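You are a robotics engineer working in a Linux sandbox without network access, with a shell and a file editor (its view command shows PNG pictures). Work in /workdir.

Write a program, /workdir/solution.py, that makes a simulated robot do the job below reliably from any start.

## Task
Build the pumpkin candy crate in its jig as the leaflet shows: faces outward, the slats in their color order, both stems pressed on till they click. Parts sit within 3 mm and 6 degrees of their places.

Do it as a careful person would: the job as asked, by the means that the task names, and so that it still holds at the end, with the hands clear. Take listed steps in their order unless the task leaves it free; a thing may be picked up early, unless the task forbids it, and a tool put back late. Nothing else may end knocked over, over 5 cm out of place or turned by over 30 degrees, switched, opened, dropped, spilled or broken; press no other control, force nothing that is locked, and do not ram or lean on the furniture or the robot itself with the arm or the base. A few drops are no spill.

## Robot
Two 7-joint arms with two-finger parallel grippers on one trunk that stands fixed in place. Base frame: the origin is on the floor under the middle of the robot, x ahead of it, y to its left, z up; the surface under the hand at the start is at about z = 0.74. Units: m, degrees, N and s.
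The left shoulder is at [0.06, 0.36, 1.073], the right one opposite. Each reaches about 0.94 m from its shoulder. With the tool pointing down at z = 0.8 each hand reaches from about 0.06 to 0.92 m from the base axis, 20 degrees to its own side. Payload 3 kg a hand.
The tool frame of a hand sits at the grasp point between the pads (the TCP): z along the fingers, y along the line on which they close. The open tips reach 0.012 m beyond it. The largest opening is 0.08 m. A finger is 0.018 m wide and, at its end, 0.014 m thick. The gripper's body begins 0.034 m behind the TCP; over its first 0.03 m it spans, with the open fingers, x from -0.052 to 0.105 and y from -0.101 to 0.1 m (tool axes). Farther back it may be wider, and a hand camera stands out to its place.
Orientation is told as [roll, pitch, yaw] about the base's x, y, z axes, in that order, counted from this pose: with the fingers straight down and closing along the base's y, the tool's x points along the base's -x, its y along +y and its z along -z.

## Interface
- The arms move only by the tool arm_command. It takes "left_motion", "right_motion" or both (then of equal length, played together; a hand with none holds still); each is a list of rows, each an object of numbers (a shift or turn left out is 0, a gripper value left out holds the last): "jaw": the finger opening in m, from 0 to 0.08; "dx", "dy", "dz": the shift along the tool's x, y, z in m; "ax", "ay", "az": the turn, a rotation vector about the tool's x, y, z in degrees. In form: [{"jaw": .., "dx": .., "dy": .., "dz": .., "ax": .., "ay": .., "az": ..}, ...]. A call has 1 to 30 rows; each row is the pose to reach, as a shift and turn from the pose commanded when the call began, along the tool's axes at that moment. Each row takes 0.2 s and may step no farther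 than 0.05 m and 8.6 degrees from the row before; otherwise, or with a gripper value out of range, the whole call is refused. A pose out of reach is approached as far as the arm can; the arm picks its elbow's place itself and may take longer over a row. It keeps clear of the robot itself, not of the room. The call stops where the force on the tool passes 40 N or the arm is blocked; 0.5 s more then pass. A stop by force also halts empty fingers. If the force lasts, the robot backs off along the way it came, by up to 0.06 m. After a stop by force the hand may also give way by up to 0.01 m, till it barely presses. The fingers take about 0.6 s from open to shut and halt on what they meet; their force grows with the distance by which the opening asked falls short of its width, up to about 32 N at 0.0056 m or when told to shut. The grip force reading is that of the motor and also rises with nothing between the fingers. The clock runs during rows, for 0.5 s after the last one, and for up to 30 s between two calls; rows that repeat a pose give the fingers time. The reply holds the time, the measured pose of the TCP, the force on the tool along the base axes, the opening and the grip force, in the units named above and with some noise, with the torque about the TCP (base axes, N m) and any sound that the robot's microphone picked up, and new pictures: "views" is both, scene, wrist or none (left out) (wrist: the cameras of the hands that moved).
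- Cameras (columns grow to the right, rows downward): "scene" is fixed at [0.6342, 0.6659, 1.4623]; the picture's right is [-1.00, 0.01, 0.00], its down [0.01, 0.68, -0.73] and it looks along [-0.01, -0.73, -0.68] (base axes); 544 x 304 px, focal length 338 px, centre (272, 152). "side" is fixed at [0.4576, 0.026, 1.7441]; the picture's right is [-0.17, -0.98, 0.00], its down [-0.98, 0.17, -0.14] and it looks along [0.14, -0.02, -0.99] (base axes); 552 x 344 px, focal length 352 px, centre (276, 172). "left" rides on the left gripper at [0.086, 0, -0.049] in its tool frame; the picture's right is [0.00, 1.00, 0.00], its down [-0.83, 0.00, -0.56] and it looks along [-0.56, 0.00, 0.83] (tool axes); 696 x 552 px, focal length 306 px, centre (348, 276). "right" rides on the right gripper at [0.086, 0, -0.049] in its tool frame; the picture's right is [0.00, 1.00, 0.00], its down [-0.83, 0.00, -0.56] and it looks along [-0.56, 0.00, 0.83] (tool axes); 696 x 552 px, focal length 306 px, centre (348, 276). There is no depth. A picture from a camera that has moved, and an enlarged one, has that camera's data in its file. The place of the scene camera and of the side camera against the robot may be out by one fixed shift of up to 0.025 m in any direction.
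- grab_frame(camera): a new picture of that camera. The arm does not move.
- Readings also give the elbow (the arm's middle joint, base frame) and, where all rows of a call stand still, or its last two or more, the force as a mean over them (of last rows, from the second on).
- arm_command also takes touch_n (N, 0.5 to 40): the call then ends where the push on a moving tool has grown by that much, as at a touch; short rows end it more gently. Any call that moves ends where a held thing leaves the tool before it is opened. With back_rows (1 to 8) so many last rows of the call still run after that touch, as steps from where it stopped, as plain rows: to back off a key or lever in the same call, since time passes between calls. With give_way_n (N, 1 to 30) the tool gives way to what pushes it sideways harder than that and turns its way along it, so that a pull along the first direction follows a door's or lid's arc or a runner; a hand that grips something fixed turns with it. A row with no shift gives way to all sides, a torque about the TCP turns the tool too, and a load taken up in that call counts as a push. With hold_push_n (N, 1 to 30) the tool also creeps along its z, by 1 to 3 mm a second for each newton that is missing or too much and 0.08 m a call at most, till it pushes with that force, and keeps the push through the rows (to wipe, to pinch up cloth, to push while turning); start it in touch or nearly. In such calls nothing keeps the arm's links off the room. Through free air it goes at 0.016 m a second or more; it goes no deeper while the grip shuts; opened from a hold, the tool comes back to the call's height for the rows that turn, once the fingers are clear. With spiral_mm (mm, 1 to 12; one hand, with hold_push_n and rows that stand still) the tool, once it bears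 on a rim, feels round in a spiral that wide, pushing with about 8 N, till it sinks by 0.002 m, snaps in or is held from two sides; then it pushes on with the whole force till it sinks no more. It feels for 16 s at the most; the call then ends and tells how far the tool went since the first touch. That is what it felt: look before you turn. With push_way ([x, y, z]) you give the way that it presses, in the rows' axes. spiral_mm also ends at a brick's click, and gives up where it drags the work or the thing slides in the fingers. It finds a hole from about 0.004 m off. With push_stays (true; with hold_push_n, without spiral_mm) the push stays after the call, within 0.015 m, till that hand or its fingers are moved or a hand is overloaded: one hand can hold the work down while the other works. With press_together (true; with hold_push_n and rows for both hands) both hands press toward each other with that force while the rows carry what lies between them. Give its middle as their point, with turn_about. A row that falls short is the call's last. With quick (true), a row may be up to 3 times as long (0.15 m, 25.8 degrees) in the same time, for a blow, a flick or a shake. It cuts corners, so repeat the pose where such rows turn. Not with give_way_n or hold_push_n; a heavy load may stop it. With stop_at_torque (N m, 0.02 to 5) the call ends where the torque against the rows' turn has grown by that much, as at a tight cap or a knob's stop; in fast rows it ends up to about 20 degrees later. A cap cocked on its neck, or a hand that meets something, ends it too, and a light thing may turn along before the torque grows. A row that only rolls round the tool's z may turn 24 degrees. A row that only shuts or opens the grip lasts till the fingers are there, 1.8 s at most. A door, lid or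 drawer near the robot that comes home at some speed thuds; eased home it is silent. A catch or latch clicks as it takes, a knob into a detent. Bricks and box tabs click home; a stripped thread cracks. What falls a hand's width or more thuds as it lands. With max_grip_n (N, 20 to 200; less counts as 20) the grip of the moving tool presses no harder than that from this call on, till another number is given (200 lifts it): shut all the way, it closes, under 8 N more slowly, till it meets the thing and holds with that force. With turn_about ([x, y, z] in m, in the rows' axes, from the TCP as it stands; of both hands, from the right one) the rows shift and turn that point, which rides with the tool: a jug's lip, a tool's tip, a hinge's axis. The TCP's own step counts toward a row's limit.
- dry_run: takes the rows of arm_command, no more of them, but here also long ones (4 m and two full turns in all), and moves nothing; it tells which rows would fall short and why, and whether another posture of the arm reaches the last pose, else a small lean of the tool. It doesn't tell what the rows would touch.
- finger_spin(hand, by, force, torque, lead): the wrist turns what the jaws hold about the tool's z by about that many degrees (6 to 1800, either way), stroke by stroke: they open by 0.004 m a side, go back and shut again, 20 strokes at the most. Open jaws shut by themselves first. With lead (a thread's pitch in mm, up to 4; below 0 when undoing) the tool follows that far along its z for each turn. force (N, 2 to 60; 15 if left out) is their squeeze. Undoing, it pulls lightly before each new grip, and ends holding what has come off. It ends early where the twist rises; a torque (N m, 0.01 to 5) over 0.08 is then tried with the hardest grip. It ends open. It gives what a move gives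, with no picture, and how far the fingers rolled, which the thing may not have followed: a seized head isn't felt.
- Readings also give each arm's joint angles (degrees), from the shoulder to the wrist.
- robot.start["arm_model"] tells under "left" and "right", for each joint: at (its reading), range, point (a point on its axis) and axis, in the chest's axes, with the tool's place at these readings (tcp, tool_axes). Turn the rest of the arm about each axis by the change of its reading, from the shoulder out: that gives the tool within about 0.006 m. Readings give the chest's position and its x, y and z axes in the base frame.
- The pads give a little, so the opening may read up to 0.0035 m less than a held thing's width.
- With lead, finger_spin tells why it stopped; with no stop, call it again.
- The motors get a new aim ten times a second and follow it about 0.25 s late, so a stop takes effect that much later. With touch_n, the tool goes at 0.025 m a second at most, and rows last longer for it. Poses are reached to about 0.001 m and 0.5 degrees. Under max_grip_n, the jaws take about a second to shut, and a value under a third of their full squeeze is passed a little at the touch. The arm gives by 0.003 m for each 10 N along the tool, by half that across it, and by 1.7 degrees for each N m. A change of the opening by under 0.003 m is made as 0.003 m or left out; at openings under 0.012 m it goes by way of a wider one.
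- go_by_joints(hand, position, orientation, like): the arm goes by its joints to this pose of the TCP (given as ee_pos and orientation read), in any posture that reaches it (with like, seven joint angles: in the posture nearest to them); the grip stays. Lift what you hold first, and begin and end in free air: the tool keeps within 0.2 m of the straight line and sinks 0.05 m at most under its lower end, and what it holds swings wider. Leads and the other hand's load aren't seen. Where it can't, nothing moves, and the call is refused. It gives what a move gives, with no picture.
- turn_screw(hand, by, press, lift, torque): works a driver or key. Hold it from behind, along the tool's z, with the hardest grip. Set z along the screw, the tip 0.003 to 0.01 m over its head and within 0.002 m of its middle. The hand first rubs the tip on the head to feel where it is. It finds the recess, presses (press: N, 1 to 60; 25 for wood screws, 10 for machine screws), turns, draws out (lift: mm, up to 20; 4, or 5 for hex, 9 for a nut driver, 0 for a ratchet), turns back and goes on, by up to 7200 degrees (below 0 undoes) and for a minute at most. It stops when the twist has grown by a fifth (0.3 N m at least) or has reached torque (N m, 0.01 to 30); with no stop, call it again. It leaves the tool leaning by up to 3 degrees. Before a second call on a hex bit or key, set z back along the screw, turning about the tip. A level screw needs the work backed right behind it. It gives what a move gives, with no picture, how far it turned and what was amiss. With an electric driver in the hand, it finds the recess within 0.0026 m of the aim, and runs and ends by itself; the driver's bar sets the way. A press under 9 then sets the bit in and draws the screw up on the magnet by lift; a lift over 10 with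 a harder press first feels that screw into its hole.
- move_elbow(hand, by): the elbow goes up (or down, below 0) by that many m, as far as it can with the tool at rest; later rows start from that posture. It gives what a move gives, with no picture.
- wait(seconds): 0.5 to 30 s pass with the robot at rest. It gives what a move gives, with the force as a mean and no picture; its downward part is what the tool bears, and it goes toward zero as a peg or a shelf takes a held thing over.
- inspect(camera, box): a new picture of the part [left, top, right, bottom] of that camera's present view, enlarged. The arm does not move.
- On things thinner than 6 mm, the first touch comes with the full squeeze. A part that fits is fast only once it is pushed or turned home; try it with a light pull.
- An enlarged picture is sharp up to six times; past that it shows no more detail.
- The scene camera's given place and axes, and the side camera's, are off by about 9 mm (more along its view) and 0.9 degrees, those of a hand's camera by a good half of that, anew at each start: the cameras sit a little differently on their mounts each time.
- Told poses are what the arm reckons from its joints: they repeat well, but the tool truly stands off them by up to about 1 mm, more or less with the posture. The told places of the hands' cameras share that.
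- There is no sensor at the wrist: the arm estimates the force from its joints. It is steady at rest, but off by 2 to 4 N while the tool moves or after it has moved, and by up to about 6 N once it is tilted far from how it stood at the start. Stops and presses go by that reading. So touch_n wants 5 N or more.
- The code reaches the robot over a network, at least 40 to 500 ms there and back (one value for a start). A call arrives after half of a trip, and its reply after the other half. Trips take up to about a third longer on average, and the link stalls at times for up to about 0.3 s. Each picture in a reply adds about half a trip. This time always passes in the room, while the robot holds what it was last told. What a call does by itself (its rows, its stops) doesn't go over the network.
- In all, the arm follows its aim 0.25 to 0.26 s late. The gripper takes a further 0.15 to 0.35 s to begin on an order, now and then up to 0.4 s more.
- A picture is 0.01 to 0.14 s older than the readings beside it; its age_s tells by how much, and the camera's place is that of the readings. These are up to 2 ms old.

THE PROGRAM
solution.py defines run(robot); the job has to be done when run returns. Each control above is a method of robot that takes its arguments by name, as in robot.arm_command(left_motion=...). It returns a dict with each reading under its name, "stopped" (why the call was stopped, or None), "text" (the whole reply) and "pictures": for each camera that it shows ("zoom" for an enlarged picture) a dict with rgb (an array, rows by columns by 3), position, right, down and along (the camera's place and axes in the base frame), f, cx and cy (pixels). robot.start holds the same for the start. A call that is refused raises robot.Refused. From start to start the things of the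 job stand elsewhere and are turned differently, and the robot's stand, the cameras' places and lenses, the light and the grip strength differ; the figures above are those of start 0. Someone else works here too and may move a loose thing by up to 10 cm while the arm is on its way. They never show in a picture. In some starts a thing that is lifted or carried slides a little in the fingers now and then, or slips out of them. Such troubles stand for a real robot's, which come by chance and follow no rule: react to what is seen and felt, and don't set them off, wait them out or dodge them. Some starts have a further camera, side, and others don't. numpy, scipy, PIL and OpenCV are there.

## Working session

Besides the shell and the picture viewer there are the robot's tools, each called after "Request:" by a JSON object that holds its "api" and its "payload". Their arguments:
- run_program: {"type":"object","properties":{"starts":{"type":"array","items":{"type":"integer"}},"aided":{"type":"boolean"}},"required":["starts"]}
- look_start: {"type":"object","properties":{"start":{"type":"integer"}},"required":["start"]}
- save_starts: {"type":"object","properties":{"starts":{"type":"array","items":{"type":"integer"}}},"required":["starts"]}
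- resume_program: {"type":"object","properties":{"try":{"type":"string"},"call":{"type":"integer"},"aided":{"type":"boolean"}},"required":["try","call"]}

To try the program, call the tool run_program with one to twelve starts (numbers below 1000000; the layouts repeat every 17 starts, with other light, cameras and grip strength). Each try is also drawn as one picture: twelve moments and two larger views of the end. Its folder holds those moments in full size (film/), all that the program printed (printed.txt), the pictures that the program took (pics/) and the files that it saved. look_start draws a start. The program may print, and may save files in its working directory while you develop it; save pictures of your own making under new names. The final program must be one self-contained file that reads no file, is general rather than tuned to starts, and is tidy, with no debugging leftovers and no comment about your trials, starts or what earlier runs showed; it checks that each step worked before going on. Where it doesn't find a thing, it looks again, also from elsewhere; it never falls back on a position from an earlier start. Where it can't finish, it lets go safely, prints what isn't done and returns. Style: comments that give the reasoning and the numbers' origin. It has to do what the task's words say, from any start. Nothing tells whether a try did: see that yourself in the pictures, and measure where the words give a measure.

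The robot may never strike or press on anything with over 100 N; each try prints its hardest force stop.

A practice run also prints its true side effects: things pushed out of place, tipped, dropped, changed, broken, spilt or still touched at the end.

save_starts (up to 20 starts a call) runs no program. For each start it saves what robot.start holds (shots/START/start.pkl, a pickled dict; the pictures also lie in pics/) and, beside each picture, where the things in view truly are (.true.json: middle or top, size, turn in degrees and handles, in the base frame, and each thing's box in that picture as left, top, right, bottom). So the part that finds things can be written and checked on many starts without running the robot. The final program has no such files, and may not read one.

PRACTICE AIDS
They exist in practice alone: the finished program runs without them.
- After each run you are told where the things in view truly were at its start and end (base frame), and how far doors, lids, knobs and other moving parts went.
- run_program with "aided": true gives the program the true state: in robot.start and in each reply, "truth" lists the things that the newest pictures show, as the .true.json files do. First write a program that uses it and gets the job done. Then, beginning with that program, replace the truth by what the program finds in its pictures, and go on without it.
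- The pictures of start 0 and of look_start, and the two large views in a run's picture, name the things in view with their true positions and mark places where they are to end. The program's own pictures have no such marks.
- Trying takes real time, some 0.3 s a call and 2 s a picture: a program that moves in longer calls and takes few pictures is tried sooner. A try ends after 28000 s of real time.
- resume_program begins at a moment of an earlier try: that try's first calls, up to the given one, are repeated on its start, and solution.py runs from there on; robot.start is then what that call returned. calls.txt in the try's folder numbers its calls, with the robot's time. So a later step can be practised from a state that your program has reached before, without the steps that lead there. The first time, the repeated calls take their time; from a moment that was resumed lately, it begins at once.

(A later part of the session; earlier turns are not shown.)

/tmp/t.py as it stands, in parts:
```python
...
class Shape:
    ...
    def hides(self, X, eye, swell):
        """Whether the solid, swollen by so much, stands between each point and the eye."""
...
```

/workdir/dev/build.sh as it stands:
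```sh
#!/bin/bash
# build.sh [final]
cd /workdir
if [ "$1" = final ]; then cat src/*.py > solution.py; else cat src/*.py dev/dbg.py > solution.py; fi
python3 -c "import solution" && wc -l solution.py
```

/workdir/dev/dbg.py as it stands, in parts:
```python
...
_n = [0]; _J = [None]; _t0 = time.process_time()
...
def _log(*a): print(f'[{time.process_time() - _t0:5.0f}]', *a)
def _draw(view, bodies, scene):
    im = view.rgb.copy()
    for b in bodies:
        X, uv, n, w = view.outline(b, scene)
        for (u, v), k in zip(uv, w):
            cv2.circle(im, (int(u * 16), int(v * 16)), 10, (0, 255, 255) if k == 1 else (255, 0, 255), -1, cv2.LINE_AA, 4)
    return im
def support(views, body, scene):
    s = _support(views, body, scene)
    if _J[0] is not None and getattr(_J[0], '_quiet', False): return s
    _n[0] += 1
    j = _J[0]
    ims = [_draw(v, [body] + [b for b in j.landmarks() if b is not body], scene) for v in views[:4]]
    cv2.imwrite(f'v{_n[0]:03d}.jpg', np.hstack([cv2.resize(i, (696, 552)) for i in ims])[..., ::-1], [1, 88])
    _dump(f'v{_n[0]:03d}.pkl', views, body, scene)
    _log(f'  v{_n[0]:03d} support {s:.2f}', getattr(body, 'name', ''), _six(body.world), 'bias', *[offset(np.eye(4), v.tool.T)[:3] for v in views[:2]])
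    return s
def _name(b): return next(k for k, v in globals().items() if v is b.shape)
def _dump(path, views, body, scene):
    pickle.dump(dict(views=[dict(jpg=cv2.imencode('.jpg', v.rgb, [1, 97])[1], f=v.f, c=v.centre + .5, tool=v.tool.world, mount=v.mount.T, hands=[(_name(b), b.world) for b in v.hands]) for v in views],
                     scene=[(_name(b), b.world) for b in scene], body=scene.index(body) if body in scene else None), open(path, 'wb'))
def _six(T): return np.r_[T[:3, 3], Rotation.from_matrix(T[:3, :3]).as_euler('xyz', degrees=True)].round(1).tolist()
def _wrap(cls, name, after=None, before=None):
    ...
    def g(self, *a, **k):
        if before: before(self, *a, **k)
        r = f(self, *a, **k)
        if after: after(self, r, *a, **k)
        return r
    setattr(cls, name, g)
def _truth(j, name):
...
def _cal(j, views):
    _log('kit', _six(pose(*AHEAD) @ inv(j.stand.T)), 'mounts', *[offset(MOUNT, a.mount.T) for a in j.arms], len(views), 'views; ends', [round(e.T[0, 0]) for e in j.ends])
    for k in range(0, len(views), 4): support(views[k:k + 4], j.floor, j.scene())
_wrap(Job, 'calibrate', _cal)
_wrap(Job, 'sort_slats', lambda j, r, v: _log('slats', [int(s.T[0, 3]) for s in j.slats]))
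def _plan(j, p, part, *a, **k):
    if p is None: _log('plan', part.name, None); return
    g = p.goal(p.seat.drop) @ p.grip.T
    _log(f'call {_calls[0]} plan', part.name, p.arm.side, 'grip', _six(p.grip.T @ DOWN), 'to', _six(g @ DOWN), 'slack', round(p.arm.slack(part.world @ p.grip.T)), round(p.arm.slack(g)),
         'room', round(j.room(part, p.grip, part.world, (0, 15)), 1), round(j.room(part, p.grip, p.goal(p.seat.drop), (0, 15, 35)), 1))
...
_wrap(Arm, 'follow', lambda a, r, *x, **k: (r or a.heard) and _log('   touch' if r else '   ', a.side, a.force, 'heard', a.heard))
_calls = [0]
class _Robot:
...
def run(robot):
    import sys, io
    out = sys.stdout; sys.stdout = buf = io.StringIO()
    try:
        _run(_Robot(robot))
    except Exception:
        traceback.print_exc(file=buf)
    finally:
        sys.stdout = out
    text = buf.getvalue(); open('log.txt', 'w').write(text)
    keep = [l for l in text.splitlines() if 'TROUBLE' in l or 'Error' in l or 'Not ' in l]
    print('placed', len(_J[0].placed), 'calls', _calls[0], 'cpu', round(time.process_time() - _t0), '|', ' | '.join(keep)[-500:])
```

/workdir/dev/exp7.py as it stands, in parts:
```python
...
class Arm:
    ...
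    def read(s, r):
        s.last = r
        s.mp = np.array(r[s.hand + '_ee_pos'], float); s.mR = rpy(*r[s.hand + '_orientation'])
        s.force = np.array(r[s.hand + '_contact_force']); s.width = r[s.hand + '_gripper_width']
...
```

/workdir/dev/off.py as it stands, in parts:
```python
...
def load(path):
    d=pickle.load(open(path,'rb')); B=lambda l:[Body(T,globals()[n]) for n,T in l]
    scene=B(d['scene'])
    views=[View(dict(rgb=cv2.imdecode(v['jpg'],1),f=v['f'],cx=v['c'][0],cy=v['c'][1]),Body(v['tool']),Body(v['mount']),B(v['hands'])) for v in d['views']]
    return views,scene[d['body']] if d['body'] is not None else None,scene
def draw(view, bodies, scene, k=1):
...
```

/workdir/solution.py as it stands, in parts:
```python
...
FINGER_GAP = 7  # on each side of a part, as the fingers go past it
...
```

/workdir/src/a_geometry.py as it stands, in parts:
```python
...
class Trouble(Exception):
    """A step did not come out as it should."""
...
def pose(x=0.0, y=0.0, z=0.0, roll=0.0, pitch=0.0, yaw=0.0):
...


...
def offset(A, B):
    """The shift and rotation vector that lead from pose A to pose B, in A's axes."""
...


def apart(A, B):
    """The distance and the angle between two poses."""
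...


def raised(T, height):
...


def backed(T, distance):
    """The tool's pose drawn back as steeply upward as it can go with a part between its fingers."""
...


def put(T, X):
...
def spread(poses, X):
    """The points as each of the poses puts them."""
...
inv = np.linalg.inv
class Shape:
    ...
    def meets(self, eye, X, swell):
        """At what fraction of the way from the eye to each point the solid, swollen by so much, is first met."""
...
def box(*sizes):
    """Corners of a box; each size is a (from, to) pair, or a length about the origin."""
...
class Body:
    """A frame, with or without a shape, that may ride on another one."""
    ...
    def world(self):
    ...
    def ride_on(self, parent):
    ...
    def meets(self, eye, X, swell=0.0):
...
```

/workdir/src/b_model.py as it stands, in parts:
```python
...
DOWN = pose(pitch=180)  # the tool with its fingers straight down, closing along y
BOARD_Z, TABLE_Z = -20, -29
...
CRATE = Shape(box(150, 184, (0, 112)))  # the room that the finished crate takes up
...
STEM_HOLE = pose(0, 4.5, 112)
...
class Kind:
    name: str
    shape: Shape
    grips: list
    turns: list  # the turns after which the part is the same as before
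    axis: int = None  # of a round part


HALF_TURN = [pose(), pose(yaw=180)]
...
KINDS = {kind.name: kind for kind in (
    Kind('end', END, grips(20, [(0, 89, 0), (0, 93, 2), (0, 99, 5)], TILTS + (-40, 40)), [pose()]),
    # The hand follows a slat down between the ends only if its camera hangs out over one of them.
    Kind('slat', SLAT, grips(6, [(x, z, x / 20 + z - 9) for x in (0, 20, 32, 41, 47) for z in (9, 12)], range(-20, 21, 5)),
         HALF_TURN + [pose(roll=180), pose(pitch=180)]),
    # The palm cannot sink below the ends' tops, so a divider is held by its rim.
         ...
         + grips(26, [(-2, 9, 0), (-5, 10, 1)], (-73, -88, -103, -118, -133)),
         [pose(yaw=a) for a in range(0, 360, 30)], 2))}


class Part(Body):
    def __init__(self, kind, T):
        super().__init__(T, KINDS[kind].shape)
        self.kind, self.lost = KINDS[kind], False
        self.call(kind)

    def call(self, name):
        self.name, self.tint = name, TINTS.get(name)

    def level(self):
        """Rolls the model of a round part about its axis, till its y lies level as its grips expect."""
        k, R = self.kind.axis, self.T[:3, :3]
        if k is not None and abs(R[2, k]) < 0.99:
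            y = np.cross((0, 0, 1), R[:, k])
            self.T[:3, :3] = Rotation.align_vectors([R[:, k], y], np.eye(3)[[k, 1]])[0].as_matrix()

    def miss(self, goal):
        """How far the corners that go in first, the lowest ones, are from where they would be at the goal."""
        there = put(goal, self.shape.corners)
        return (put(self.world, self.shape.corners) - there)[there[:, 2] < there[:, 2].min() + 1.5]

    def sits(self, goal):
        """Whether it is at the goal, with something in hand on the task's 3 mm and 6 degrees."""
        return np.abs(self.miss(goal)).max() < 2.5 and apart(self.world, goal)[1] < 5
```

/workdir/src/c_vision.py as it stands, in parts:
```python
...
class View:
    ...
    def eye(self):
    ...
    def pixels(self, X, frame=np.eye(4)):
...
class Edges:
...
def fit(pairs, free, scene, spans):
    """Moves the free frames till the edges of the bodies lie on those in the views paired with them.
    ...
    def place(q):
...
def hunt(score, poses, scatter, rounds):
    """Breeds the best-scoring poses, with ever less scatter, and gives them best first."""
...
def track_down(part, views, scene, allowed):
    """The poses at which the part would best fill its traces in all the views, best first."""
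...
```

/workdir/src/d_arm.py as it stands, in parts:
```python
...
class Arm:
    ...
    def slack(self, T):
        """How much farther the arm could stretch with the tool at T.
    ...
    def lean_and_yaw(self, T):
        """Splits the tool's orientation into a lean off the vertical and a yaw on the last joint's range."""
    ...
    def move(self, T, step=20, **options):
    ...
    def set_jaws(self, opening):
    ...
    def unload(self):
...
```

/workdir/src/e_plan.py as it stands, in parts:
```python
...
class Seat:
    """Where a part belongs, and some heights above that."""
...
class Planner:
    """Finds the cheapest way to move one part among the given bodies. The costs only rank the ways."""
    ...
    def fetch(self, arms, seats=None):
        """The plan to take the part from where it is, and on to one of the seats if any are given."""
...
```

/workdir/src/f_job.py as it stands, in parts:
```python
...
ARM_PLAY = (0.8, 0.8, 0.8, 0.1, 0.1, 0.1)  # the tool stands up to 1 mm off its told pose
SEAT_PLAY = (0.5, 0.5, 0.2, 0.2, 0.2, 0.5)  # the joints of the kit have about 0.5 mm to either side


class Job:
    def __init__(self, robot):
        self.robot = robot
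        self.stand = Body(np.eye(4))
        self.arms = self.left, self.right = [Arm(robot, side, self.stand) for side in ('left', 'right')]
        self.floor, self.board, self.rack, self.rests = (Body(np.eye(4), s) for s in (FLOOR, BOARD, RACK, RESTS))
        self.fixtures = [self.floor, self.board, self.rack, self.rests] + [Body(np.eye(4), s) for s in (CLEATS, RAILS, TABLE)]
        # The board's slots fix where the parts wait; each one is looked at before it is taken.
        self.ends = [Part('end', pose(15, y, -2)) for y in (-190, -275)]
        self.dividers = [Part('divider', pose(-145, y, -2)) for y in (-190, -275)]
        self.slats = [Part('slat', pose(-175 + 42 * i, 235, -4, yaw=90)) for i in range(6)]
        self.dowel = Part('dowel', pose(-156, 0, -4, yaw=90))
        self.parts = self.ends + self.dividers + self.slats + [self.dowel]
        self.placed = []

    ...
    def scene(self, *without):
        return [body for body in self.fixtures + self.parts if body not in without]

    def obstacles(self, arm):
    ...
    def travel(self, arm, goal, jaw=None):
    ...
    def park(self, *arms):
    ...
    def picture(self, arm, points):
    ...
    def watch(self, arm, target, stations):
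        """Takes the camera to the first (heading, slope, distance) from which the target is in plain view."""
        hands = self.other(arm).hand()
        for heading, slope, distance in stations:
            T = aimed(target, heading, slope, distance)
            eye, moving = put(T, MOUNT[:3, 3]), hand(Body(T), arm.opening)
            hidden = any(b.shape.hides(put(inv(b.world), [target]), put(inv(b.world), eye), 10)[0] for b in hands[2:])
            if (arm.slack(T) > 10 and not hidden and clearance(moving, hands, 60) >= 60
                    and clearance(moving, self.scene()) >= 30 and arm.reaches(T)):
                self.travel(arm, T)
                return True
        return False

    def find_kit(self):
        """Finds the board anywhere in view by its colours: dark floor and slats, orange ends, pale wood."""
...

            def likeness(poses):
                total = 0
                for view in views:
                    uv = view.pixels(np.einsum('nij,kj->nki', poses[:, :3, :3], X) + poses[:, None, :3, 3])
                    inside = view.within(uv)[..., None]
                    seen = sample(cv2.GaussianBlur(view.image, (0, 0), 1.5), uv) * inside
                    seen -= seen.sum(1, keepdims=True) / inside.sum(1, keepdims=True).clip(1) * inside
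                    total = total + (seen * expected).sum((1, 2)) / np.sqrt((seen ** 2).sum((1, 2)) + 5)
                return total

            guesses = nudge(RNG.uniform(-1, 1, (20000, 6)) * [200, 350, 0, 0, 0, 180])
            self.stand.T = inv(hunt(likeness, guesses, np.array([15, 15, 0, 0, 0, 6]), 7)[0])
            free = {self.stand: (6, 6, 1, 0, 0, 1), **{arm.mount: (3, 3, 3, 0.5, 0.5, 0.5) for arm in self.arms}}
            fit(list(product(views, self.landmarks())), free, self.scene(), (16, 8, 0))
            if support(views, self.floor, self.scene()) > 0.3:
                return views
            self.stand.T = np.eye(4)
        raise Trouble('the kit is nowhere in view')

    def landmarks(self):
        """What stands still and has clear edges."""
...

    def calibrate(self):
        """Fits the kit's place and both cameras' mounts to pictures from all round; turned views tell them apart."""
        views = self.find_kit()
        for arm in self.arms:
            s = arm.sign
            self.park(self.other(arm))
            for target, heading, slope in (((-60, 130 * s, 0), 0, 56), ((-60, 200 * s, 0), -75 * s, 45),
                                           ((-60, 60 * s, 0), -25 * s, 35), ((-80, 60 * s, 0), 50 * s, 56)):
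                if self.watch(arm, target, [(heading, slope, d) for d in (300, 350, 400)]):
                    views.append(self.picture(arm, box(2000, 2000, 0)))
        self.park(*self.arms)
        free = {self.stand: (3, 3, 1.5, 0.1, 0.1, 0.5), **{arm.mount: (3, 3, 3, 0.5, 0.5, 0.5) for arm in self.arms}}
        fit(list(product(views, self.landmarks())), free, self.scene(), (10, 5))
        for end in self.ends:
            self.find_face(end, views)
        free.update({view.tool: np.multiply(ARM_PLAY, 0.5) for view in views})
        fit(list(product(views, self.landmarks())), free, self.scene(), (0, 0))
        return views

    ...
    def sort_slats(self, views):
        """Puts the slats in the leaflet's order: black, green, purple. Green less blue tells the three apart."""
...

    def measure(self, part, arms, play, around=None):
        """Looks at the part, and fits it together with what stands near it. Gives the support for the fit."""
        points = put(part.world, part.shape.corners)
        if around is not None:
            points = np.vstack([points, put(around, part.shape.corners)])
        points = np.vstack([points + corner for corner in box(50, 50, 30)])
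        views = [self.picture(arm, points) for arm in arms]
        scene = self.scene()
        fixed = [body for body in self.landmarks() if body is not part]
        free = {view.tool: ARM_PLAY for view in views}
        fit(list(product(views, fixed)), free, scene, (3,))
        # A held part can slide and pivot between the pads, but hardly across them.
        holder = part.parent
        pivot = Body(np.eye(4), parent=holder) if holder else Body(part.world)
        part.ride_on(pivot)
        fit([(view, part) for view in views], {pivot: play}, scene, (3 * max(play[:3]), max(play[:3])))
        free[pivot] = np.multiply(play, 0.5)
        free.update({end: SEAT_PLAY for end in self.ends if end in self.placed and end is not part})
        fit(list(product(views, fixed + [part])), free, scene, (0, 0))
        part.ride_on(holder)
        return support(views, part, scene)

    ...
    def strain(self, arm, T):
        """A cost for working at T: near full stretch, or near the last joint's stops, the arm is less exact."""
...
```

```bash
cd /workdir && python3 - <<'E'
F='src/f_job.py'
s=open(F).read()
def sub(a,b):
    global s
    assert a in s, a
    s=s.replace(a,b,1)
sub('''        self.parts = self.ends + self.dividers + self.slats + [self.dowel]
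''','''        self.stems = [Part('stem', None) for _ in range(2)]
        self.parts = self.ends + self.dividers + self.slats + [self.dowel] + self.stems
''')
sub('''        return [body for body in self.fixtures + self.parts if body not in without]
''','''        return self.fixtures + [part for part in self.parts if not part.lost and part not in without]
''')
sub('''any(b.shape.hides(put(inv(b.world), [target]), put(inv(b.world), eye), 10)[0] for b in hands[2:])''',
    '''any(body.meets(eye, [target], 10)[0] < 1 for body in hands[2:])''')
sub('''view.pixels(np.einsum('nij,kj->nki', poses[:, :3, :3], X) + poses[:, None, :3, 3])''','view.pixels(spread(poses, X))')
sub('def likeness(poses):','def match(poses):'); sub('hunt(likeness,','hunt(match,')
s=s.replace('(3, 3, 3, 0.5, 0.5, 0.5) for arm','MOUNT_PLAY for arm')
sub('SEAT_PLAY =','''MOUNT_PLAY = (3, 3, 6, 0.5, 0.5, 0.5)  # a hand camera's given place is off most along its view
GRIP_PLAY = (2.5, 0.4, 2.5, 0.5, 3, 0.5)  # a held part can slide and pivot between the pads, but hardly across them
LOOSE_PLAY = (1.5, 1.5, 1.5, 3, 3, 3)
SEAT_PLAY =''')
i=s.index('    def measure(self')
s=s[:i]+'''    def frame(self, arm, points):
        """A picture of the points and what is round them, with the tool's true place fitted to the landmarks."""
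        view = self.picture(arm, np.vstack([points + corner for corner in box(50, 50, 30)]))
        try:
            fit(list(product([view], self.landmarks())), {view.tool: ARM_PLAY}, self.scene(), (3,))
        except Trouble:
            pass  # with no landmark in view, the told pose has to do
        return view

    def settle(self, part, views, play):
        """Fits the part to the views, looking farther afield only while the fit is poor. Gives its support."""
        scene, holder, fits = self.scene(), part.parent, []
        pivot = Body(np.eye(4), parent=holder) if holder else Body(part.world)
        part.ride_on(pivot)
        start, reach = pivot.T, max(play[:3])
        for scale, spans in ((1, (0, 0)), (1, (3 * reach, reach)), (3, (8 * reach, 3 * reach, reach))):
            pivot.T = start
            fit(list(product(views, [part])), {pivot: np.multiply(play, scale)}, scene, spans)
            fits.append((support(views, part, scene) - 0.02 * len(fits), pivot.T))
            if len(fits) > 1 and max(fit[0] for fit in fits) > SURE:
                break
        pivot.T = max(fits, key=lambda fit: fit[0])[1]
        free = {pivot: np.multiply(play, 0.5), **{view.tool: ARM_PLAY for view in views}}
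        free.update({end: SEAT_PLAY for end in self.ends if end in self.placed and end is not part})
        fit(list(product(views, [body for body in self.landmarks() if body is not part] + [part])), free, scene, (0, 0))
        part.ride_on(holder)
        return support(views, part, scene)

    def measure(self, part, arms, play):
        """Looks at the part where it should be. Tells whether it is there."""
        points = put(part.world, part.shape.corners)
        return self.settle(part, [self.frame(arm, points) for arm in arms], play) > SEEN

    def close_ups(self, target, size):
        """Up to three pictures of a spot, from well apart."""
        views = []
        for arm in sorted(self.arms, key=lambda arm: -arm.sign * target[1]):
            self.park(self.other(arm))
            for heading in np.multiply(arm.sign, (0, -70, 70, -130)):
                stations = [(heading + turn, slope, distance + size) for slope in (60, 75, 45)
                            for distance in (150, 230) for turn in (0, -20, 20)]
                if len(views) < 3 and self.watch(arm, target, stations):
                    views.append(self.frame(arm, target + box(size, size, 0)))
            if len(views) == 3:
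                break
        return views

    def find(self, part, views=None):
        """Finds a part that may lie anywhere and anyhow: by its tint from afar, then by its edges from near."""
        views, ruled_out = views or self.survey(), []
        size = np.ptp(part.shape.corners, axis=0).max() + 30

        def on_table(X):
            fresh = [np.linalg.norm(X - spot, axis=1) > 25 for spot in ruled_out]
            return np.all([np.abs(X - (0, 0, 50)).T < [[330], [450], [90]]], axis=(0, 1)) & np.all(fresh, axis=0)

        for _ in range(3):
            spot = put(track_down(part, views, self.scene(), on_table)[0], part.shape.points.mean(0))
            ruled_out.append(spot)
            near = self.close_ups(spot, size)
            if near:
                poses = track_down(part, near, self.scene(), lambda X: np.linalg.norm(X - spot, axis=1) < size)
                part.lost, fits = False, []
                for turn in part.kind.doubts:
                    part.T = poses[0] @ turn
                    fits.append((self.settle(part, near, LOOSE_PLAY), part.T))
                score, part.T = max(fits, key=lambda fit: fit[0])
                part.level()
                part.lost = score < FOUND
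                if not part.lost:
                    return
        raise Trouble('it is nowhere to be seen')

    # ------------------------------------------------------------ moving a part

    def grasp(self, part, arm, grip):
        """Looks at the part once more from 60 mm off, and closes the fingers on it."""
        self.travel(arm, backed(part.world @ grip.T, 60), grip.width + 2 * FINGER_GAP)
        if not self.measure(part, [arm], part.play):
            part.lost = True
            raise Trouble('it is not where it was')
        goal = part.world @ grip.T
        arm.move(backed(goal, 45))
        met = arm.move(goal, step=5, touch=12)
        if not met:
            arm.set_jaws(0)
        if met or abs(arm.opening - grip.width) > 4:
            self.let_go(arm, grip.width, 60)
            part.lost = True
            raise Trouble('the fingers did not close on it')
        part.T, part.parent, part.play, arm.load = inv(grip.T), arm.tool, LOOSE_PLAY, part

    def let_go(self, arm, width, distance):
        arm.unload()
        arm.set_jaws(width + 2 * FINGER_GAP)
        arm.move(backed(arm.tool.world, distance), step=10)

    def measure_held(self, part):
        if not self.measure(part, self.arms, GRIP_PLAY):
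            raise Trouble('it is not seen in the fingers')

    def line_up(self, part, plan, height):
        """Brings the part over its seat, till the cameras find it within the joint's play of 0.4 mm."""
        for tolerance in (0.4, 0.5, 0.6, 0.7, 0.8, 1.0):
            plan.arm.move(plan.goal(height) @ inv(part.T), step=6, touch=12)
            self.measure_held(part)
            miss = part.miss(plan.goal(height))
            if np.abs(miss[:, :2].mean(0)).max() < tolerance and np.abs(miss).max() < tolerance + 0.8:
                return
        raise Trouble('it will not line up')

    def lower(self, part, plan, height):
        """Moves the part straight up or down to so far above its seat, and tells whether it got there."""
        arm = plan.arm
        arm.move(raised(arm.tool.world, plan.goal(height)[2, 3] - part.world[2, 3]), step=4, touch=12)
        self.measure_held(part)
        return part.sits(plan.goal(max(height, 0)))

    def insert(self, part, plan):
        arm, seat, watcher = plan.arm, plan.seat, self.other(plan.arm)
        self.travel(arm, plan.goal(seat.clear + 15) @ inv(part.T))
        target = put(plan.goal(seat.entry), part.shape.corners.mean(0))
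        self.watch(watcher, target, [(-watcher.sign * heading, slope, distance) for distance in (320, 390)
                                     for slope in (35, 45) for heading in (50, 35, 65, 20, 80)])
        self.measure_held(part)
        if seat.clear > seat.entry:
            self.line_up(part, plan, seat.clear + 4)
        for _ in range(4):
            self.line_up(part, plan, seat.entry + 3)
            # A long way down is begun with a short one: a part that has caught on a rim shows by lagging behind.
            if (seat.entry < 25 or self.lower(part, plan, seat.entry - 9)) and self.lower(part, plan, plan.drop or -1):
                return
            self.lower(part, plan, seat.entry + 10)
        raise Trouble('it will not go in')

    def shift(self, part, plan):
        """Carries out a plan, and checks that the part stays where it was put."""
        arm = plan.arm
        if not arm.load:
            self.grasp(part, arm, plan.grip)
            arm.move(raised(arm.tool.world, 25), step=6)
        self.insert(part, plan)
        self.let_go(arm, plan.grip.width, plan.seat.clear + 30)
        part.T = plan.goal()
        part.lost = not self.measure(part, self.arms, (0.7, 0.5, 2, 0.7, 1, 0.4))
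        self.park(self.other(arm), arm)

    def deliver(self, part, seats):
        """Takes the part to one of the seats, and strikes that one off."""
        for _ in range(6):
            try:
                self.park(*self.arms)
                if part.lost:
                    self.find(part)
                for seat, turn in product(seats, part.kind.turns):
                    if part.sits(seat.where() @ turn):
                        self.placed.append(part)
                        return seats.remove(seat)
                planner = Planner(part, self.scene(part))
                plan = planner.fetch(self.arms, seats) or part in self.stems and planner.fetch(self.arms, LAY_BYS)
                if not plan:
                    break
                self.shift(part, plan)
            except Trouble as trouble:
                print(f'Trouble with the {part.name}: {trouble}.')
                if part.parent:
                    raise
        raise Trouble(f'the {part.name} could not be put in place')

    def free_stems(self):
        """Lays a stem aside, as soon as a hand can get at it, if the finished crate would shut it in."""
        for stem in self.stems:
            if not stem.lost and not Planner(stem, self.fixtures + [Body(np.eye(4), CRATE)]).fetch(self.arms):
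                if plan := Planner(stem, self.scene(stem)).fetch(self.arms, LAY_BYS):
                    self.shift(stem, plan)

    def press(self, stem):
        """Presses the stem on with shut fingertips, harder each time, till it clicks."""
        top, scene = put(stem.world, (0, 0, 29 + 12)), self.scene(stem)
        options = [(strain(arm, T) + 0.01 * arm.lean_and_yaw(T)[2], arm, T) for arm in self.arms
                   for T in [pose(*top, yaw=yaw) @ DOWN for yaw in range(0, 360, 90)]]
        _, arm, T = min(options, key=lambda option: option[0])
        self.travel(arm, raised(T, 30), 0)
        self.measure(stem, [arm], SEAT_PLAY)
        clicks = arm.clicks
        for push in (18, 27, 35):  # such fits take 5 to about 25 N
            arm.move(raised(T, 2))
            arm.move(raised(T, -26), step=1.5, touch=push)
            arm.move(raised(T, 20))
            if arm.clicks > clicks:
                return
        raise Trouble('a stem did not click')

    def between_ends(self, x, z):
        """The pose of a part that spans the two ends as they really stand, so far from their middles."""
        a, b = sorted((put(end.world, (x * end.world[0, 0], 0, 100)) for end in self.ends), key=lambda p: p[1])
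        return pose(*(a + b)[:2] / 2, z, yaw=np.degrees(np.arctan2(*(b - a)[1::-1])))

    def steps(self):
        """The leaflet's steps: the parts of each, and their seats."""
        yield self.ends, [Seat(lambda s=s: pose(0, 82 * s, 0, yaw=90 - 90 * s), 15, 15) for s in (1, -1)]
        for level in range(3):
            z = 13 + 26 * level  # a slat's lower edge meets the grooves' lips at 106
            yield self.slats[2 * level:2 * level + 2], [
                Seat(lambda x=x, z=z: self.between_ends(x, z), 119 - z, 119 - z, (0, 4, 8)) for x in (48, -48)]
        # A divider has only 2.5 mm to either side as it passes the slats' top edges at 78.
        yield self.dividers, [Seat(lambda y=y: pose(0, y, 0), 93, 15, (6, 8, 10)) for y in (24, -24)]
        yield [self.dowel], [Seat(lambda: self.between_ends(0, 104.5), 13.5, 13.5)]
        yield self.stems, [Seat(lambda end=end: end.world @ STEM_HOLE, 9, 9, (1.5, 3.5)) for end in self.ends]

    def build(self):
        views = self.calibrate()
        self.sort_slats(views)
        for stem in self.stems:
            try:
                self.find(stem, views)
            except Trouble:
                break  # it is looked for again once the rack is empty
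        self.park(*self.arms)
        for parts, seats in self.steps():
            for part in parts:
                if part in self.ends:
                    self.free_stems()
                self.weigh(seats, [twin for twin in parts if twin is not part and twin not in self.placed], part)
                self.deliver(part, seats)
                if part in self.stems:
                    self.press(part)
                print(f'The {part.name} is in place.')

    def weigh(self, seats, twins, part):
        """Gives each seat the cost of what taking it leaves for the part's twin."""
        for seat, other in zip(seats, seats[::-1]):
            seat.cost = 0
            for twin in twins:
                plan = not twin.lost and Planner(twin, self.scene(twin, part)).fetch(self.arms, [replace(other, cost=0)])
                seat.cost = plan.cost if plan else 50


def run(robot):
    job = Job(robot)
    try:
        job.build()
    except (Trouble, robot.Refused) as trouble:
        print('Not finished:', trouble)
'''
sub('''        views = self.find_kit()
        for arm in self.arms:
            s = arm.sign
            self.park(self.other(arm))
            for target, heading, slope in (((-60, 130 * s, 0), 0, 56), ((-60, 200 * s, 0), -75 * s, 45),
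                                           ((-60, 60 * s, 0), -25 * s, 35), ((-80, 60 * s, 0), 50 * s, 56)):
                if self.watch(arm, target, [(heading, slope, d) for d in (300, 350, 400)]):
                    views.append(self.picture(arm, box(2000, 2000, 0)))
        self.park(*self.arms)
''','''        views = self.find_kit() + self.survey()
''')
sub('''    def calibrate(self):''','''    def survey(self):
        """Wide pictures of the board and the table round it, from all sides."""
        views = []
        for arm in self.arms:
            s = arm.sign
            self.park(self.other(arm))
            for target, heading, slope in (((-60, 130 * s, 0), 0, 56), ((-30, 330 * s, 0), -20 * s, 70), ((-60, 200 * s, 0), -75 * s, 45),
                                           ((-60, 60 * s, 0), -25 * s, 35), ((-80, 60 * s, 0), 50 * s, 56)):
                if self.watch(arm, target, [(heading, slope, d) for d in (300, 350, 400)]):
                    views.append(self.picture(arm, box(2000, 2000, 0)))
        self.park(*self.arms)
        return views

    def calibrate(self):''')
sub('''

class Job:''','''SEEN, FOUND, SURE = 0.2, 0.35, 0.5  # levels of support
# Free spots before the jig, where a stem can lie with its top toward the robot.
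LAY_BYS = [Seat(lambda y=y: pose(-100, y, BOARD_Z + 13.3, pitch=-103), 15, 0, (1,)) for y in (-80, 80)]


class Job:''')
s=s.replace('\n\nSEEN,','\nSEEN,')
open(F,'w').write(s)

B='src/b_model.py'
s=open(B).read()
sub('''        self.kind, self.lost = KINDS[kind], False
''','''        self.kind, self.lost = KINDS[kind], T is None
        self.play = LOOSE_PLAY if self.lost else RACK_PLAY
''')
sub('''    axis: int = None  # of a round part
''','''    axis: int = None  # of a round part
    doubts: tuple = (np.eye(4),)  # turns that its outline alone leaves open
''')
sub('''for a in range(0, 360, 30)], 2))}''','''for a in range(0, 360, 30)], 2, (pose(), pose(z=20, roll=180))))}''')
sub('''class Part(Body):''','''RACK_PLAY = (1, 1, 0.3, 0.5, 0.5, 1)
LOOSE_PLAY = (1.5, 1.5, 1.5, 3, 3, 3)


class Part(Body):''')
open(B,'w').write(s)
s=open(F).read().replace('LOOSE_PLAY = (1.5, 1.5, 1.5, 3, 3, 3)\n',''); open(F,'w').write(s)

G='dev/dbg.py'
s=open(G).read()
i=s.index('def support('); j=s.index('def _name')
s=s[:i]+'''def _show(views, body, s):
    _n[0] += 1
    j = _J[0]; scene = j.scene()
    ims = [_draw(v, [body] + [b for b in j.landmarks() if b is not body], scene) for v in views[:4]]
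    cv2.imwrite(f'v{_n[0]:03d}.jpg', np.hstack([cv2.resize(i, (696, 552)) for i in ims])[..., ::-1], [1, 88])
    _dump(f'v{_n[0]:03d}.pkl', views, body, scene)
    _log(f'  v{_n[0]:03d} sup {s:.2f}', getattr(body, 'name', ''), _six(body.world), 'bias', *[offset(np.eye(4), v.tool.T)[:3].round(1) for v in views[:2]])
'''+s[j:]
s=s.replace('''scene=[(_name(b), b.world) for b in scene],''','''scene=[(_name(b), b.world) for b in scene], tints=[b.tint for b in scene],''')
s=s.replace('''support(views[k:k + 4], j.floor, j.scene())''','''_show(views[k:k + 4], j.floor, support(views[k:k + 4], j.floor, j.scene()))''')
i=s.index('def _plan('); j=s.index('_calls = [0]')
s=s[:i]+'''_wrap(Job, 'settle', lambda j, r, part, views, play: _show(views, part, r))
_P = [None]
def _plan(j, part, p):
    _P[0] = p
    g = p.goal(p.drop) @ p.grip.T
    _log(f'call {_calls[0]} PLAN', part.name, p.arm.side, 'cost', round(p.cost - p.seat.cost, 1), 'drop', p.drop, 'grip', _six(p.grip.T @ DOWN), 'from', _six(part.world @ p.grip.T @ DOWN), 'to', _six(g @ DOWN), 'slack', round(p.arm.slack(part.world @ p.grip.T)), round(p.arm.slack(g)))
_wrap(Job, 'shift', before=_plan)
def _held(j, r, part):
    plan = _P[0]
    _log('    off seat', offset(np.eye(4), pose(*-plan.goal()[:3, 3]) @ part.world @ inv(plan.goal()) @ pose(*plan.goal()[:3, 3])).round(1), 'in hand', offset(np.eye(4), part.T @ plan.grip.T).round(1), 'w', round(plan.arm.opening, 1), 'F', plan.arm.force)
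_wrap(Job, 'measure_held', _held)
_wrap(Job, 'find', before=lambda j, part, *a: _log(f'call {_calls[0]} FIND', part.name), after=lambda j, r, part, *a: _log('  found', _six(part.world), 'axis', part.world[:3, 2]))
_wrap(Job, 'close_ups', lambda j, r, t, size: _log('  close-ups of', t.round(), len(r)))
_wrap(Job, 'press', before=lambda j, part: _log(f'call {_calls[0]} PRESS'))
_wrap(Arm, 'follow', lambda a, r, *x, **k: r and _log('   touch', a.side, a.force))
'''+s[j:]
s=s.replace('''                return r
            return g''','''                if r.get('heard'): _log('   HEARD', r['heard'])
                return r
            return g''')
s=s.replace("'Not ' in l]","'Not ' in l or 'STOP' in l]").replace("[-500:]","[-400:]")
open(G,'w').write(s)
O='dev/off.py'
s=open(O).read()
s=s.replace("    scene=B(d['scene'])\n","    scene=B(d['scene'])\n    for b,t in zip(scene,d.get('tints',[])): b.tint=t\n")
open(O,'w').write(s)
E
dev/build.sh
```

```text
1226 solution.py
```

Request:
{"api": "run_program", "payload": {"starts": [0,4]}}

```text
start 0: the program ran to its end; ended at 362 s after 191 calls; force stops 0; side effects: none; picture: runs/012_start0/film.png
truly, at the start (base frame, m): pumpkin end middle [0.766, -0.18, 0.815], turned 90.0 degrees; crate divider middle [0.606, -0.18, 0.794], turned -90.0 degrees; pumpkin end middle [0.766, -0.265, 0.815], turned -90.0 degrees; crate divider middle [0.606, -0.265, 0.794], turned -90.0 degrees; black crate slat middle [0.66, 0.245, 0.765], turned -90.0 degrees; black crate slat middle [0.786, 0.245, 0.765], turned -90.0 degrees; green crate slat middle [0.576, 0.245, 0.765], turned -90.0 degrees; green crate slat middle [0.702, 0.245, 0.765], turned -90.0 degrees; purple crate slat middle [0.618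, 0.245, 0.765], turned -90.0 degrees; purple crate slat middle [0.744, 0.245, 0.765], turned -90.0 degrees; dowel handle middle [0.595, 0.01, 0.765], turned -90.0 degrees; pumpkin stem middle [0.596, 0.132, 0.772], turned -90.0 degrees; pumpkin stem middle [0.631, -0.102, 0.76], turned 105.0 degrees; folded orange t-shirt middle [0.706, 0.496, 0.771], turned -89.0 degrees; folded orange t-shirt middle [0.716, 0.5, 0.75], turned -91.0 degrees; crate assembly board middle [0.701, 0.01, 0.753], turned -90.0 degrees
truly, at the end (base frame, m): pumpkin end middle [0.75, 0.093, 0.817], turned 90.0 degrees; crate divider middle [0.606, -0.18, 0.794], turned -90.0 degrees; pumpkin end middle [0.751, -0.071, 0.817], turned -90.0 degrees; crate divider middle [0.606, -0.265, 0.794], turned -90.0 degrees; black crate slat middle [0.66, 0.245, 0.765], turned -90.0 degrees; black crate slat middle [0.799, 0.011, 0.782], turned -90.0 degrees; green crate slat middle [0.576, 0.245, 0.765], turned -90.0 degrees; green crate slat middle [0.702, 0.245, 0.765], turned -90.0 degrees; purple crate slat middle [0.618, 0.245, 0.765], turned -90.0 degrees; purple crate slat middle [0.744, 0.245, 0.765], turned -90.0 degrees; dowel handle middle [0.595, 0.01, 0.765], turned -90.0 degrees; pumpkin stem middle [0.596, 0.132, 0.772], turned -90.0 degrees; pumpkin stem middle [0.631, -0.102, 0.76], turned 105.0 degrees; crate floor middle [0.75, 0.011, 0.759], turned -90.0 degrees; crate assembly board middle [0.701, 0.01, 0.753], turned -90.0 degrees; crate leaflet middle [1.021, 0.074, 0.873], turned -102.0 degrees
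placed 2 calls 191 cpu 118 | e left hand | [  118] call 191 TROUBLE there is no free way for the left hand | [  118] call 191 TROUBLE there is no free way for the left hand | [  118] call 191 TROUBLE there is no free way for the left hand | [  118] call 191 TROUBLE there is no free way for the left hand | [  118] call 191 TROUBLE the black slat could not be put in place | Not finished: the black slat could not be put in place

start 4: the program ran to its end; ended at 979 s after 508 calls; force stops 0; side effects: none; picture: runs/012_start4/film.png
truly, at the start (base frame, m): pumpkin end middle [0.766, -0.13, 0.815], turned 90.0 degrees; crate divider middle [0.606, -0.13, 0.794], turned -90.0 degrees; pumpkin end middle [0.766, -0.215, 0.815], turned -90.0 degrees; crate divider middle [0.606, -0.215, 0.794], turned -90.0 degrees; black crate slat middle [0.66, 0.295, 0.765], turned -90.0 degrees; black crate slat middle [0.786, 0.295, 0.765], turned -90.0 degrees; green crate slat middle [0.576, 0.295, 0.765], turned -90.0 degrees; green crate slat middle [0.702, 0.295, 0.765], turned -90.0 degrees; purple crate slat middle [0.618, 0.295, 0.765], turned -90.0 degrees; purple crate slat middle [0.744, 0.295, 0.765], turned -90.0 degrees; dowel handle middle [0.595, 0.06, 0.765], turned -90.0 degrees; pumpkin stem middle [0.563, 0.182, 0.76], turned 170.0 degrees; pumpkin stem middle [0.757, -0.081, 0.76], turned 3.0 degrees; crate floor middle [0.751, 0.06, 0.759], turned -90.0 degrees; crate assembly board middle [0.701, 0.06, 0.753], turned -90.0 degrees; pumpkin lid middle [0.786, -0.365, 0.777], turned -90.0 degrees
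truly, at the end (base frame, m): pumpkin end middle [0.751, 0.143, 0.817], turned 90.0 degrees; crate divider middle [0.751, 0.084, 0.796], turned -90.0 degrees; pumpkin end middle [0.751, -0.021, 0.817], turned -90.0 degrees; crate divider middle [0.751, 0.037, 0.796], turned -90.0 degrees; black crate slat middle [0.704, 0.06, 0.782], turned -90.0 degrees; black crate slat middle [0.799, 0.061, 0.782], turned -90.0 degrees; green crate slat middle [0.704, 0.06, 0.808], turned -90.0 degrees; green crate slat middle [0.799, 0.061, 0.808], turned -90.0 degrees; purple crate slat middle [0.704, 0.06, 0.834], turned -90.0 degrees; purple crate slat middle [0.799, 0.061, 0.834], turned -90.0 degrees; dowel handle middle [0.751, 0.06, 0.873], turned -90.0 degrees; pumpkin stem middle [0.563, 0.182, 0.76], turned 169.0 degrees; pumpkin stem middle [0.758, -0.081, 0.76], turned 4.0 degrees; crate floor middle [0.751, 0.061, 0.759], turned -90.0 degrees; crate assembly board middle [0.701, 0.06, 0.753], turned -90.0 degrees; crate leaflet middle [1.024, 0.148, 0.873], turned -84.0 degrees
placed 11 calls 508 cpu 208 | [   65] call 71 TROUBLE it is nowhere to be seen | [  208] call 508 TROUBLE the stem could not be put in place | Not finished: the stem could not be put in place
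```

```bash
cd /workdir; cut -c1-190 runs/012_start0/log.txt | grep -v "sup .* \[0.0, 0.0, 0.0" | head -60; echo; cut -c1-190 runs/012_start4/log.txt | sed -n '4,22p;$p'; tail -8 runs/012_start4/log.txt | cut -c1-190
```

```text
[   10] kit [750.9, 10.0, 768.9, -0.0, -0.0, 0.1] mounts [-4.63  1.77  2.25 -0.24  0.51  0.03] [ 1.68 -1.08 -5.92  0.08 -0.4  -0.27] 12 views; ends [1, -1]
[   11] slats [35, -91, -175, -49, -7, -133]
[   11] call 37 FIND stem
[   24]   close-ups of [-153.  121.    6.] 3
[   27]   v004 sup 0.46 stem [-154.9, 122.0, -6.4, 0.3, -0.3, -41.9] bias [-0.3 -0.   0.4] [-0.6  0.1 -0.1]
[   28]   v005 sup 0.30 stem [-155.2, 122.0, -1.7, -172.7, -6.7, -41.0] bias [-0.4 -0.1  0.4] [-0.9  0.  -0.1]
[   28]   found [-154.9, 122.0, -6.4, 0.3, -0.3, -41.9] axis [-0.01 -0.    1.  ]
[   28] call 47 FIND stem
[   42]   close-ups of [-125. -111.   -9.] 3
[   46]   v006 sup 0.13 stem [-122.6, -113.1, -14.9, -5.3, -7.6, 1.0] bias [ 0.5 -0.4 -0.6] [ 0.1  0.3 -0. ]
[   47]   v007 sup 0.13 stem [-127.1, -111.7, 5.2, 175.0, -3.9, 0.6] bias [ 0.5 -0.4 -0.7] [ 0.   0.3 -0.1]
[   61]   close-ups of [111. 145. -20.] 3
[   64]   v008 sup 0.07 stem [129.6, 142.6, -39.5, 106.0, -28.2, 161.9] bias [ 0.2  0.5 -0.5] [ 0.1  0.5 -0.1]
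[   65]   v009 sup 0.07 stem [131.6, 168.0, -41.9, -67.0, -26.5, 157.8] bias [ 0.3  0.6 -0.6] [ 0.1  0.5 -0.1]
[   78]   close-ups of [113. 248. -21.] 3
[   82]   v010 sup 0.07 stem [120.6, 254.9, -24.2, 61.5, -14.0, -158.9] bias [-0.  -0.2 -0. ] [ 0.  -0.7 -0.6]
[   83]   v011 sup 0.03 stem [116.9, 271.9, -14.4, -119.3, -15.7, -161.2] bias [-0.  -0.2 -0. ] [ 0.1 -1.1 -0.5]
[   83] call 79 TROUBLE it is nowhere to be seen
[   83] call 86 PLAN end right cost 4.8 drop 0 grip [0.0, 0.0, 93.0, 0.0, -20.0, 0.0] from [15.0, -190.0, 91.0, 0.0, -20.0, 0.0] to [0.0, 82.0, 93.0, 0.0, -20.0, 0.0] slack 140 35
[   84]   v012 sup 0.53 end [15.0, -189.8, -2.6, 0.1, 0.0, 0.1] bias [-0.4  0.2  0.5]
[   85]   v013 sup 0.50 end [1.7, 82.2, 30.5, -0.0, -0.9, -0.2] bias [ 0.3  0.2 -0.3] [0.3 0.4 0.1]
[   85]     off seat [ 1.7  0.2 30.5 -0.  -0.9 -0.2] in hand [-0.1 -0.5  0.2  0.4 -0.5  0.2] w 20.0 F [ 1.29 -1.14 -0.7 ]
[   86]   v014 sup 0.51 end [-1.1, 81.7, 18.2, -0.1, 0.4, -0.2] bias [ 0.3  0.2 -0.3] [ 0.3  0.  -0.1]
[   86]     off seat [-1.1 -0.3 18.2 -0.1  0.4 -0.2] in hand [-0.  -0.5  0.2  0.5 -0.5  0.2] w 20.0 F [ 2.06 -1.33  0.11]
[   88]   v015 sup 0.51 end [0.5, 81.7, 18.3, -0.1, -0.1, -0.2] bias [ 0.2  0.1 -0.4] [ 0.3  0.1 -0.3]
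[   88]     off seat [ 0.5 -0.3 18.3 -0.1 -0.1 -0.2] in hand [-0.1 -0.5  0.2  0.5 -0.5  0.2] w 20.0 F [ 1.37 -0.92 -0.8 ]
[   89]   v016 sup 0.50 end [0.6, 81.5, 17.9, -0.2, -0.1, 0.2] bias [ 0.3  0.2 -0.2] [0.3 0.  0. ]
[   89]     off seat [ 0.6 -0.5 17.9 -0.2 -0.1  0.2] in hand [-0.  -0.6  0.2  0.5 -0.5  0.2] w 20.0 F [ 1.01 -0.89 -0.69]
[   91]   v017 sup 0.51 end [-0.3, 81.6, 18.0, -0.1, -0.1, 0.2] bias [ 0.2  0.1 -0. ] [ 0.2  0.1 -0.1]
[   91]     off seat [-0.3 -0.4 18.  -0.1 -0.1  0.2] in hand [-0.  -0.6  0.2  0.5 -0.5  0.2] w 20.0 F [ 1.49 -1.26 -0.86]
[   92]   v018 sup 0.50 end [0.2, 81.8, -0.0, -0.0, -0.2, 0.2] bias [-0.4 -0.1  0.7] [-0.4 -0.1  0.3]
[   92]     off seat [ 0.2 -0.2 -0.  -0.  -0.2  0.2] in hand [ 0.2 -0.4  0.2  0.4 -0.7  0.1] w 20.0 F [ 1.22 -3.53  2.6 ]
[   93]   v019 sup 0.51 end [-0.2, 81.9, -0.1, -0.2, -0.3, 0.2] bias [-0.6 -0.2  0.4] [-0.1 -0.3  0.2]
The end is in place.
[   93] call 120 PLAN end right cost 0.6 drop 0 grip [0.0, 0.0, 89.0, 0.0, -0.0, 180.0] from [15.0, -275.0, 87.0, 0.0, -0.0, -0.0] to [0.0, -82.0, 89.0, 0.0, -0.0, -0.0] slack 95 59
[   93]   v020 sup 0.52 end [15.1, -275.1, -2.0, 0.1, -0.0, 180.0] bias [-0.4  0.4  0.3]
[   95]   v021 sup 0.41 end [1.6, -83.7, 29.3, 0.3, 0.4, 179.9] bias [-0.6 -0.2  0.6] [ 0.  -0.6  0.6]
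[   95]     off seat [ 1.6 -1.7 29.3 -0.3 -0.4 -0.1] in hand [-0.6 -0.3  0.5  0.6 -0.4 -0.1] w 20.0 F [ 1.12 -1.11 -0.8 ]
[   96]   v022 sup 0.41 end [0.8, -81.8, 18.1, -0.2, 0.4, 179.8] bias [-0.6 -0.2  0.4] [-0.1 -0.4  0.4]
[   96]     off seat [ 0.8  0.2 18.1  0.2 -0.4 -0.2] in hand [-0.5 -0.4  0.4  0.5 -0.3  0. ] w 20.0 F [ 0.48 -0.97 -0.73]
[   98]   v023 sup 0.42 end [-0.6, -82.5, 18.1, 0.3, -0.1, -179.7] bias [-0.6 -0.2  0.3] [-0.2 -0.6  0.3]
[   98]     off seat [-0.6 -0.5 18.1 -0.3  0.1  0.3] in hand [-0.5 -0.3  0.4  0.5 -0.4 -0. ] w 20.0 F [ 0.94 -1.02 -2.27]
[   99]   v024 sup 0.41 end [0.2, -81.5, 18.2, -0.2, -0.1, 179.8] bias [-0.6 -0.2  0.2] [-0.2 -0.4  0.3]
[   99]     off seat [ 0.2  0.5 18.2  0.2  0.1 -0.2] in hand [-0.5 -0.3  0.4  0.5 -0.4 -0. ] w 20.0 F [ 1.55 -0.28 -1.82]
[  100]   v025 sup 0.43 end [0.3, -82.2, 0.1, 0.2, -0.0, 179.9] bias [-0.8 -0.3  0.3] [-0.2 -0.3  0.4]
[  100]     off seat [ 0.3 -0.2  0.1 -0.2  0.  -0.1] in hand [-0.4 -0.3  0.4  0.5 -0.3 -0. ] w 20.0 F [ 0.87 -3.53  2.89]
[  102]   v026 sup 0.38 end [0.2, -82.1, -0.3, 0.1, 0.1, -179.9] bias [-1.  -0.5 -0.1] [-0.4 -0.7  0.6]
The end is in place.
[  111] call 159 PLAN black slat left cost 21.1 drop 4 grip [47.0, 0.0, 12.0, 0.0, -0.0, 180.0] from [35.0, 282.0, 8.0, 0.0, -0.0, -90.0] to [47.7, 47.4, 29.0, 0.0, -0.0, -89.9] slack 72 6
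[  111]   v027 sup 0.65 black slat [35.0, 234.6, -4.0, -1.0, -0.1, 90.1] bias [ 0.1 -0.4  0.1]
[  112]   v028 sup 0.56 black slat [47.9, -0.4, 134.1, -0.5, 0.2, 89.9] bias [-0.9  1.2  0.6] [ 0.4 -1.  -0.6]
[  112]     off seat [  0.1  -0.7 121.1  -0.2  -0.5  -0.3] in hand [-0.  -0.7 -0.2 -0.7 -0.2  0.1] w 5.2 F [-0.07 -0.14  0.04]
[  113]   v029 sup 0.58 black slat [48.6, 0.7, 122.1, 0.0, 0.0, 90.5] bias [-0.7  1.1  0.3] [ 0.2 -0.9 -0.3]
[  113]     off seat [  0.8   0.3 109.1  -0.    0.    0.2] in hand [ 0.1 -0.7 -0.2 -0.7 -0.2  0. ] w 5.2 F [-0.08  0.01 -0.39]
[  114]   v030 sup 0.57 black slat [47.3, 1.1, 121.7, 0.1, -0.0, 90.0] bias [-0.9  1.1  0.4] [ 0.2 -0.7  0. ]
[  114]     off seat [ -0.6   0.6 108.7   0.    0.1  -0.3] in hand [ 0.5 -0.7  0.1 -0.7 -0.2  0. ] w 5.2 F [ 1.36  0.12 -0.85]
[  115]   v031 sup 0.57 black slat [47.7, 0.2, 121.5, 0.2, -0.0, 90.5] bias [-0.6  1.1  0.2] [ 0.1 -0.7  0.2]
[  115]     off seat [ -0.2  -0.3 108.5   0.    0.2   0.2] in hand [ 0.6 -0.7  0.1 -0.7 -0.1 -0. ] w 5.2 F [1.79 0.93 0.68]
[  116]   v032 sup 0.58 black slat [48.3, 0.8, 110.2, 0.2, -0.1, 90.5] bias [-0.3  1.2  0.5] [-0.1 -0.7  0.3]
[  116]     off seat [ 0.3  0.2 97.2  0.1  0.2  0.1] in hand [ 0.6 -0.7  0.1 -0.7 -0.1  0. ] w 5.2 F [ 1.39 -0.1  -1.05]

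[   11]   v003 sup 0.75  [0.0, 0.0, 0.0, 0.0, 0.0, 0.0] bias [ 0.1 -0.  -0.1] [-0.1  0.1 -0. ]
[   11] slats [-91, 35, -175, -49, -133, -7]
[   11] call 37 FIND stem
[   24]   close-ups of [   6. -141.   -7.] 3
[   29]   v004 sup 0.18 stem [8.5, -144.7, -14.7, 27.0, 23.7, 160.5] bias [-0.2  0.9 -1.2] [-0.   0.2 -0.5]
[   30]   v005 sup 0.15 stem [4.3, -130.6, -4.3, -165.7, 20.4, 164.4] bias [-0.3  1.  -1.3] [-0.   0.2 -0.5]
[   43]   close-ups of [-189.  128.   -6.] 3
[   47]   v006 sup 0.16 stem [-186.0, 123.6, -15.1, -27.7, -0.9, 93.4] bias [-0.2 -0.4 -0. ] [-0.5  0.2 -0. ]
[   48]   v007 sup 0.11 stem [-194.9, 121.9, 0.1, 158.2, -6.9, 95.8] bias [-0.6 -0.5 -0.2] [-0.8  0.2 -0.1]
[   60]   close-ups of [  -7. -125.    8.] 3
[   64]   v008 sup 0.16 stem [10.8, -139.6, -14.4, 17.3, 24.8, 170.2] bias [-0.4  0.  -1.3] [ 0.3  0.2 -0.5]
[   65]   v009 sup 0.11 stem [4.2, -134.4, 1.2, -161.4, 20.6, 169.2] bias [-0.7  0.  -1.6] [ 0.3  0.3 -0.5]
[   65] call 71 TROUBLE it is nowhere to be seen
[   65] call 79 PLAN end right cost 10.0 drop 0 grip [0.0, 0.0, 99.0, 0.0, -30.0, 0.0] from [15.0, -190.0, 97.0, 0.0, -30.0, 0.0] to [0.0, 82.0, 99.0, 0.0, -30.0, 0.0] slack 148 25
[   65]   v010 sup 0.64 end [16.5, -189.7, -2.4, 0.2, -0.5, 0.0] bias [-0.4 -0.3  0.6]
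[   67]   v011 sup 0.44 end [-0.3, 80.9, 30.3, -0.1, 0.2, -0.8] bias [ 0.4 -0.7  0.3] [-0.5 -0.9  0.3]
[   67]     off seat [-0.3 -1.1 30.3 -0.1  0.2 -0.8] in hand [ 0.4 -0.5 -0.2  0.6  0.4  0.4] w 20.1 F [-0.7   2.3   0.69]
[   68]   v012 sup 0.45 end [-0.6, 82.5, 18.2, -0.0, 0.6, 0.1] bias [ 0.6 -0.8  0. ] [-0.2 -0.1  0.2]
[   68]     off seat [-0.6  0.5 18.2 -0.   0.6  0.1] in hand [ 0.  -0.6  0.   0.6  0.9  0.5] w 20.1 F [-0.77  1.79  0.81]
Not finished: the stem could not be put in place
[  192]   v081 sup 0.15 stem [8.9, -144.9, -15.6, -31.3, -1.5, 111.2] bias [ 0.2 -0.1 -0.4] [-0.  -0.   0.4]
[  193]   v082 sup 0.15 stem [4.1, -145.7, -3.6, 161.7, -13.4, 109.2] bias [-0.6 -0.8  0.6] [-0.2  0.2  0.5]
[  203]   close-ups of [  15. -127.  -23.] 3
[  206]   v083 sup 0.14 stem [12.5, -134.8, -12.8, 35.8, 42.4, -90.6] bias [-1.1 -0.5  0.8] [-0.5 -0.4  0.7]
[  207]   v084 sup 0.37 stem [1.7, -148.6, -6.5, -115.8, 57.8, -59.1] bias [-1.2 -0.7  0.8] [-0.5 -0.1  0.6]
[  207]   found [1.7, -148.6, -6.5, 180.0, 76.6, -126.9] axis [ 0.58  0.78 -0.23]
[  208] call 508 TROUBLE the stem could not be put in place
Not finished: the stem could not be put in place
```

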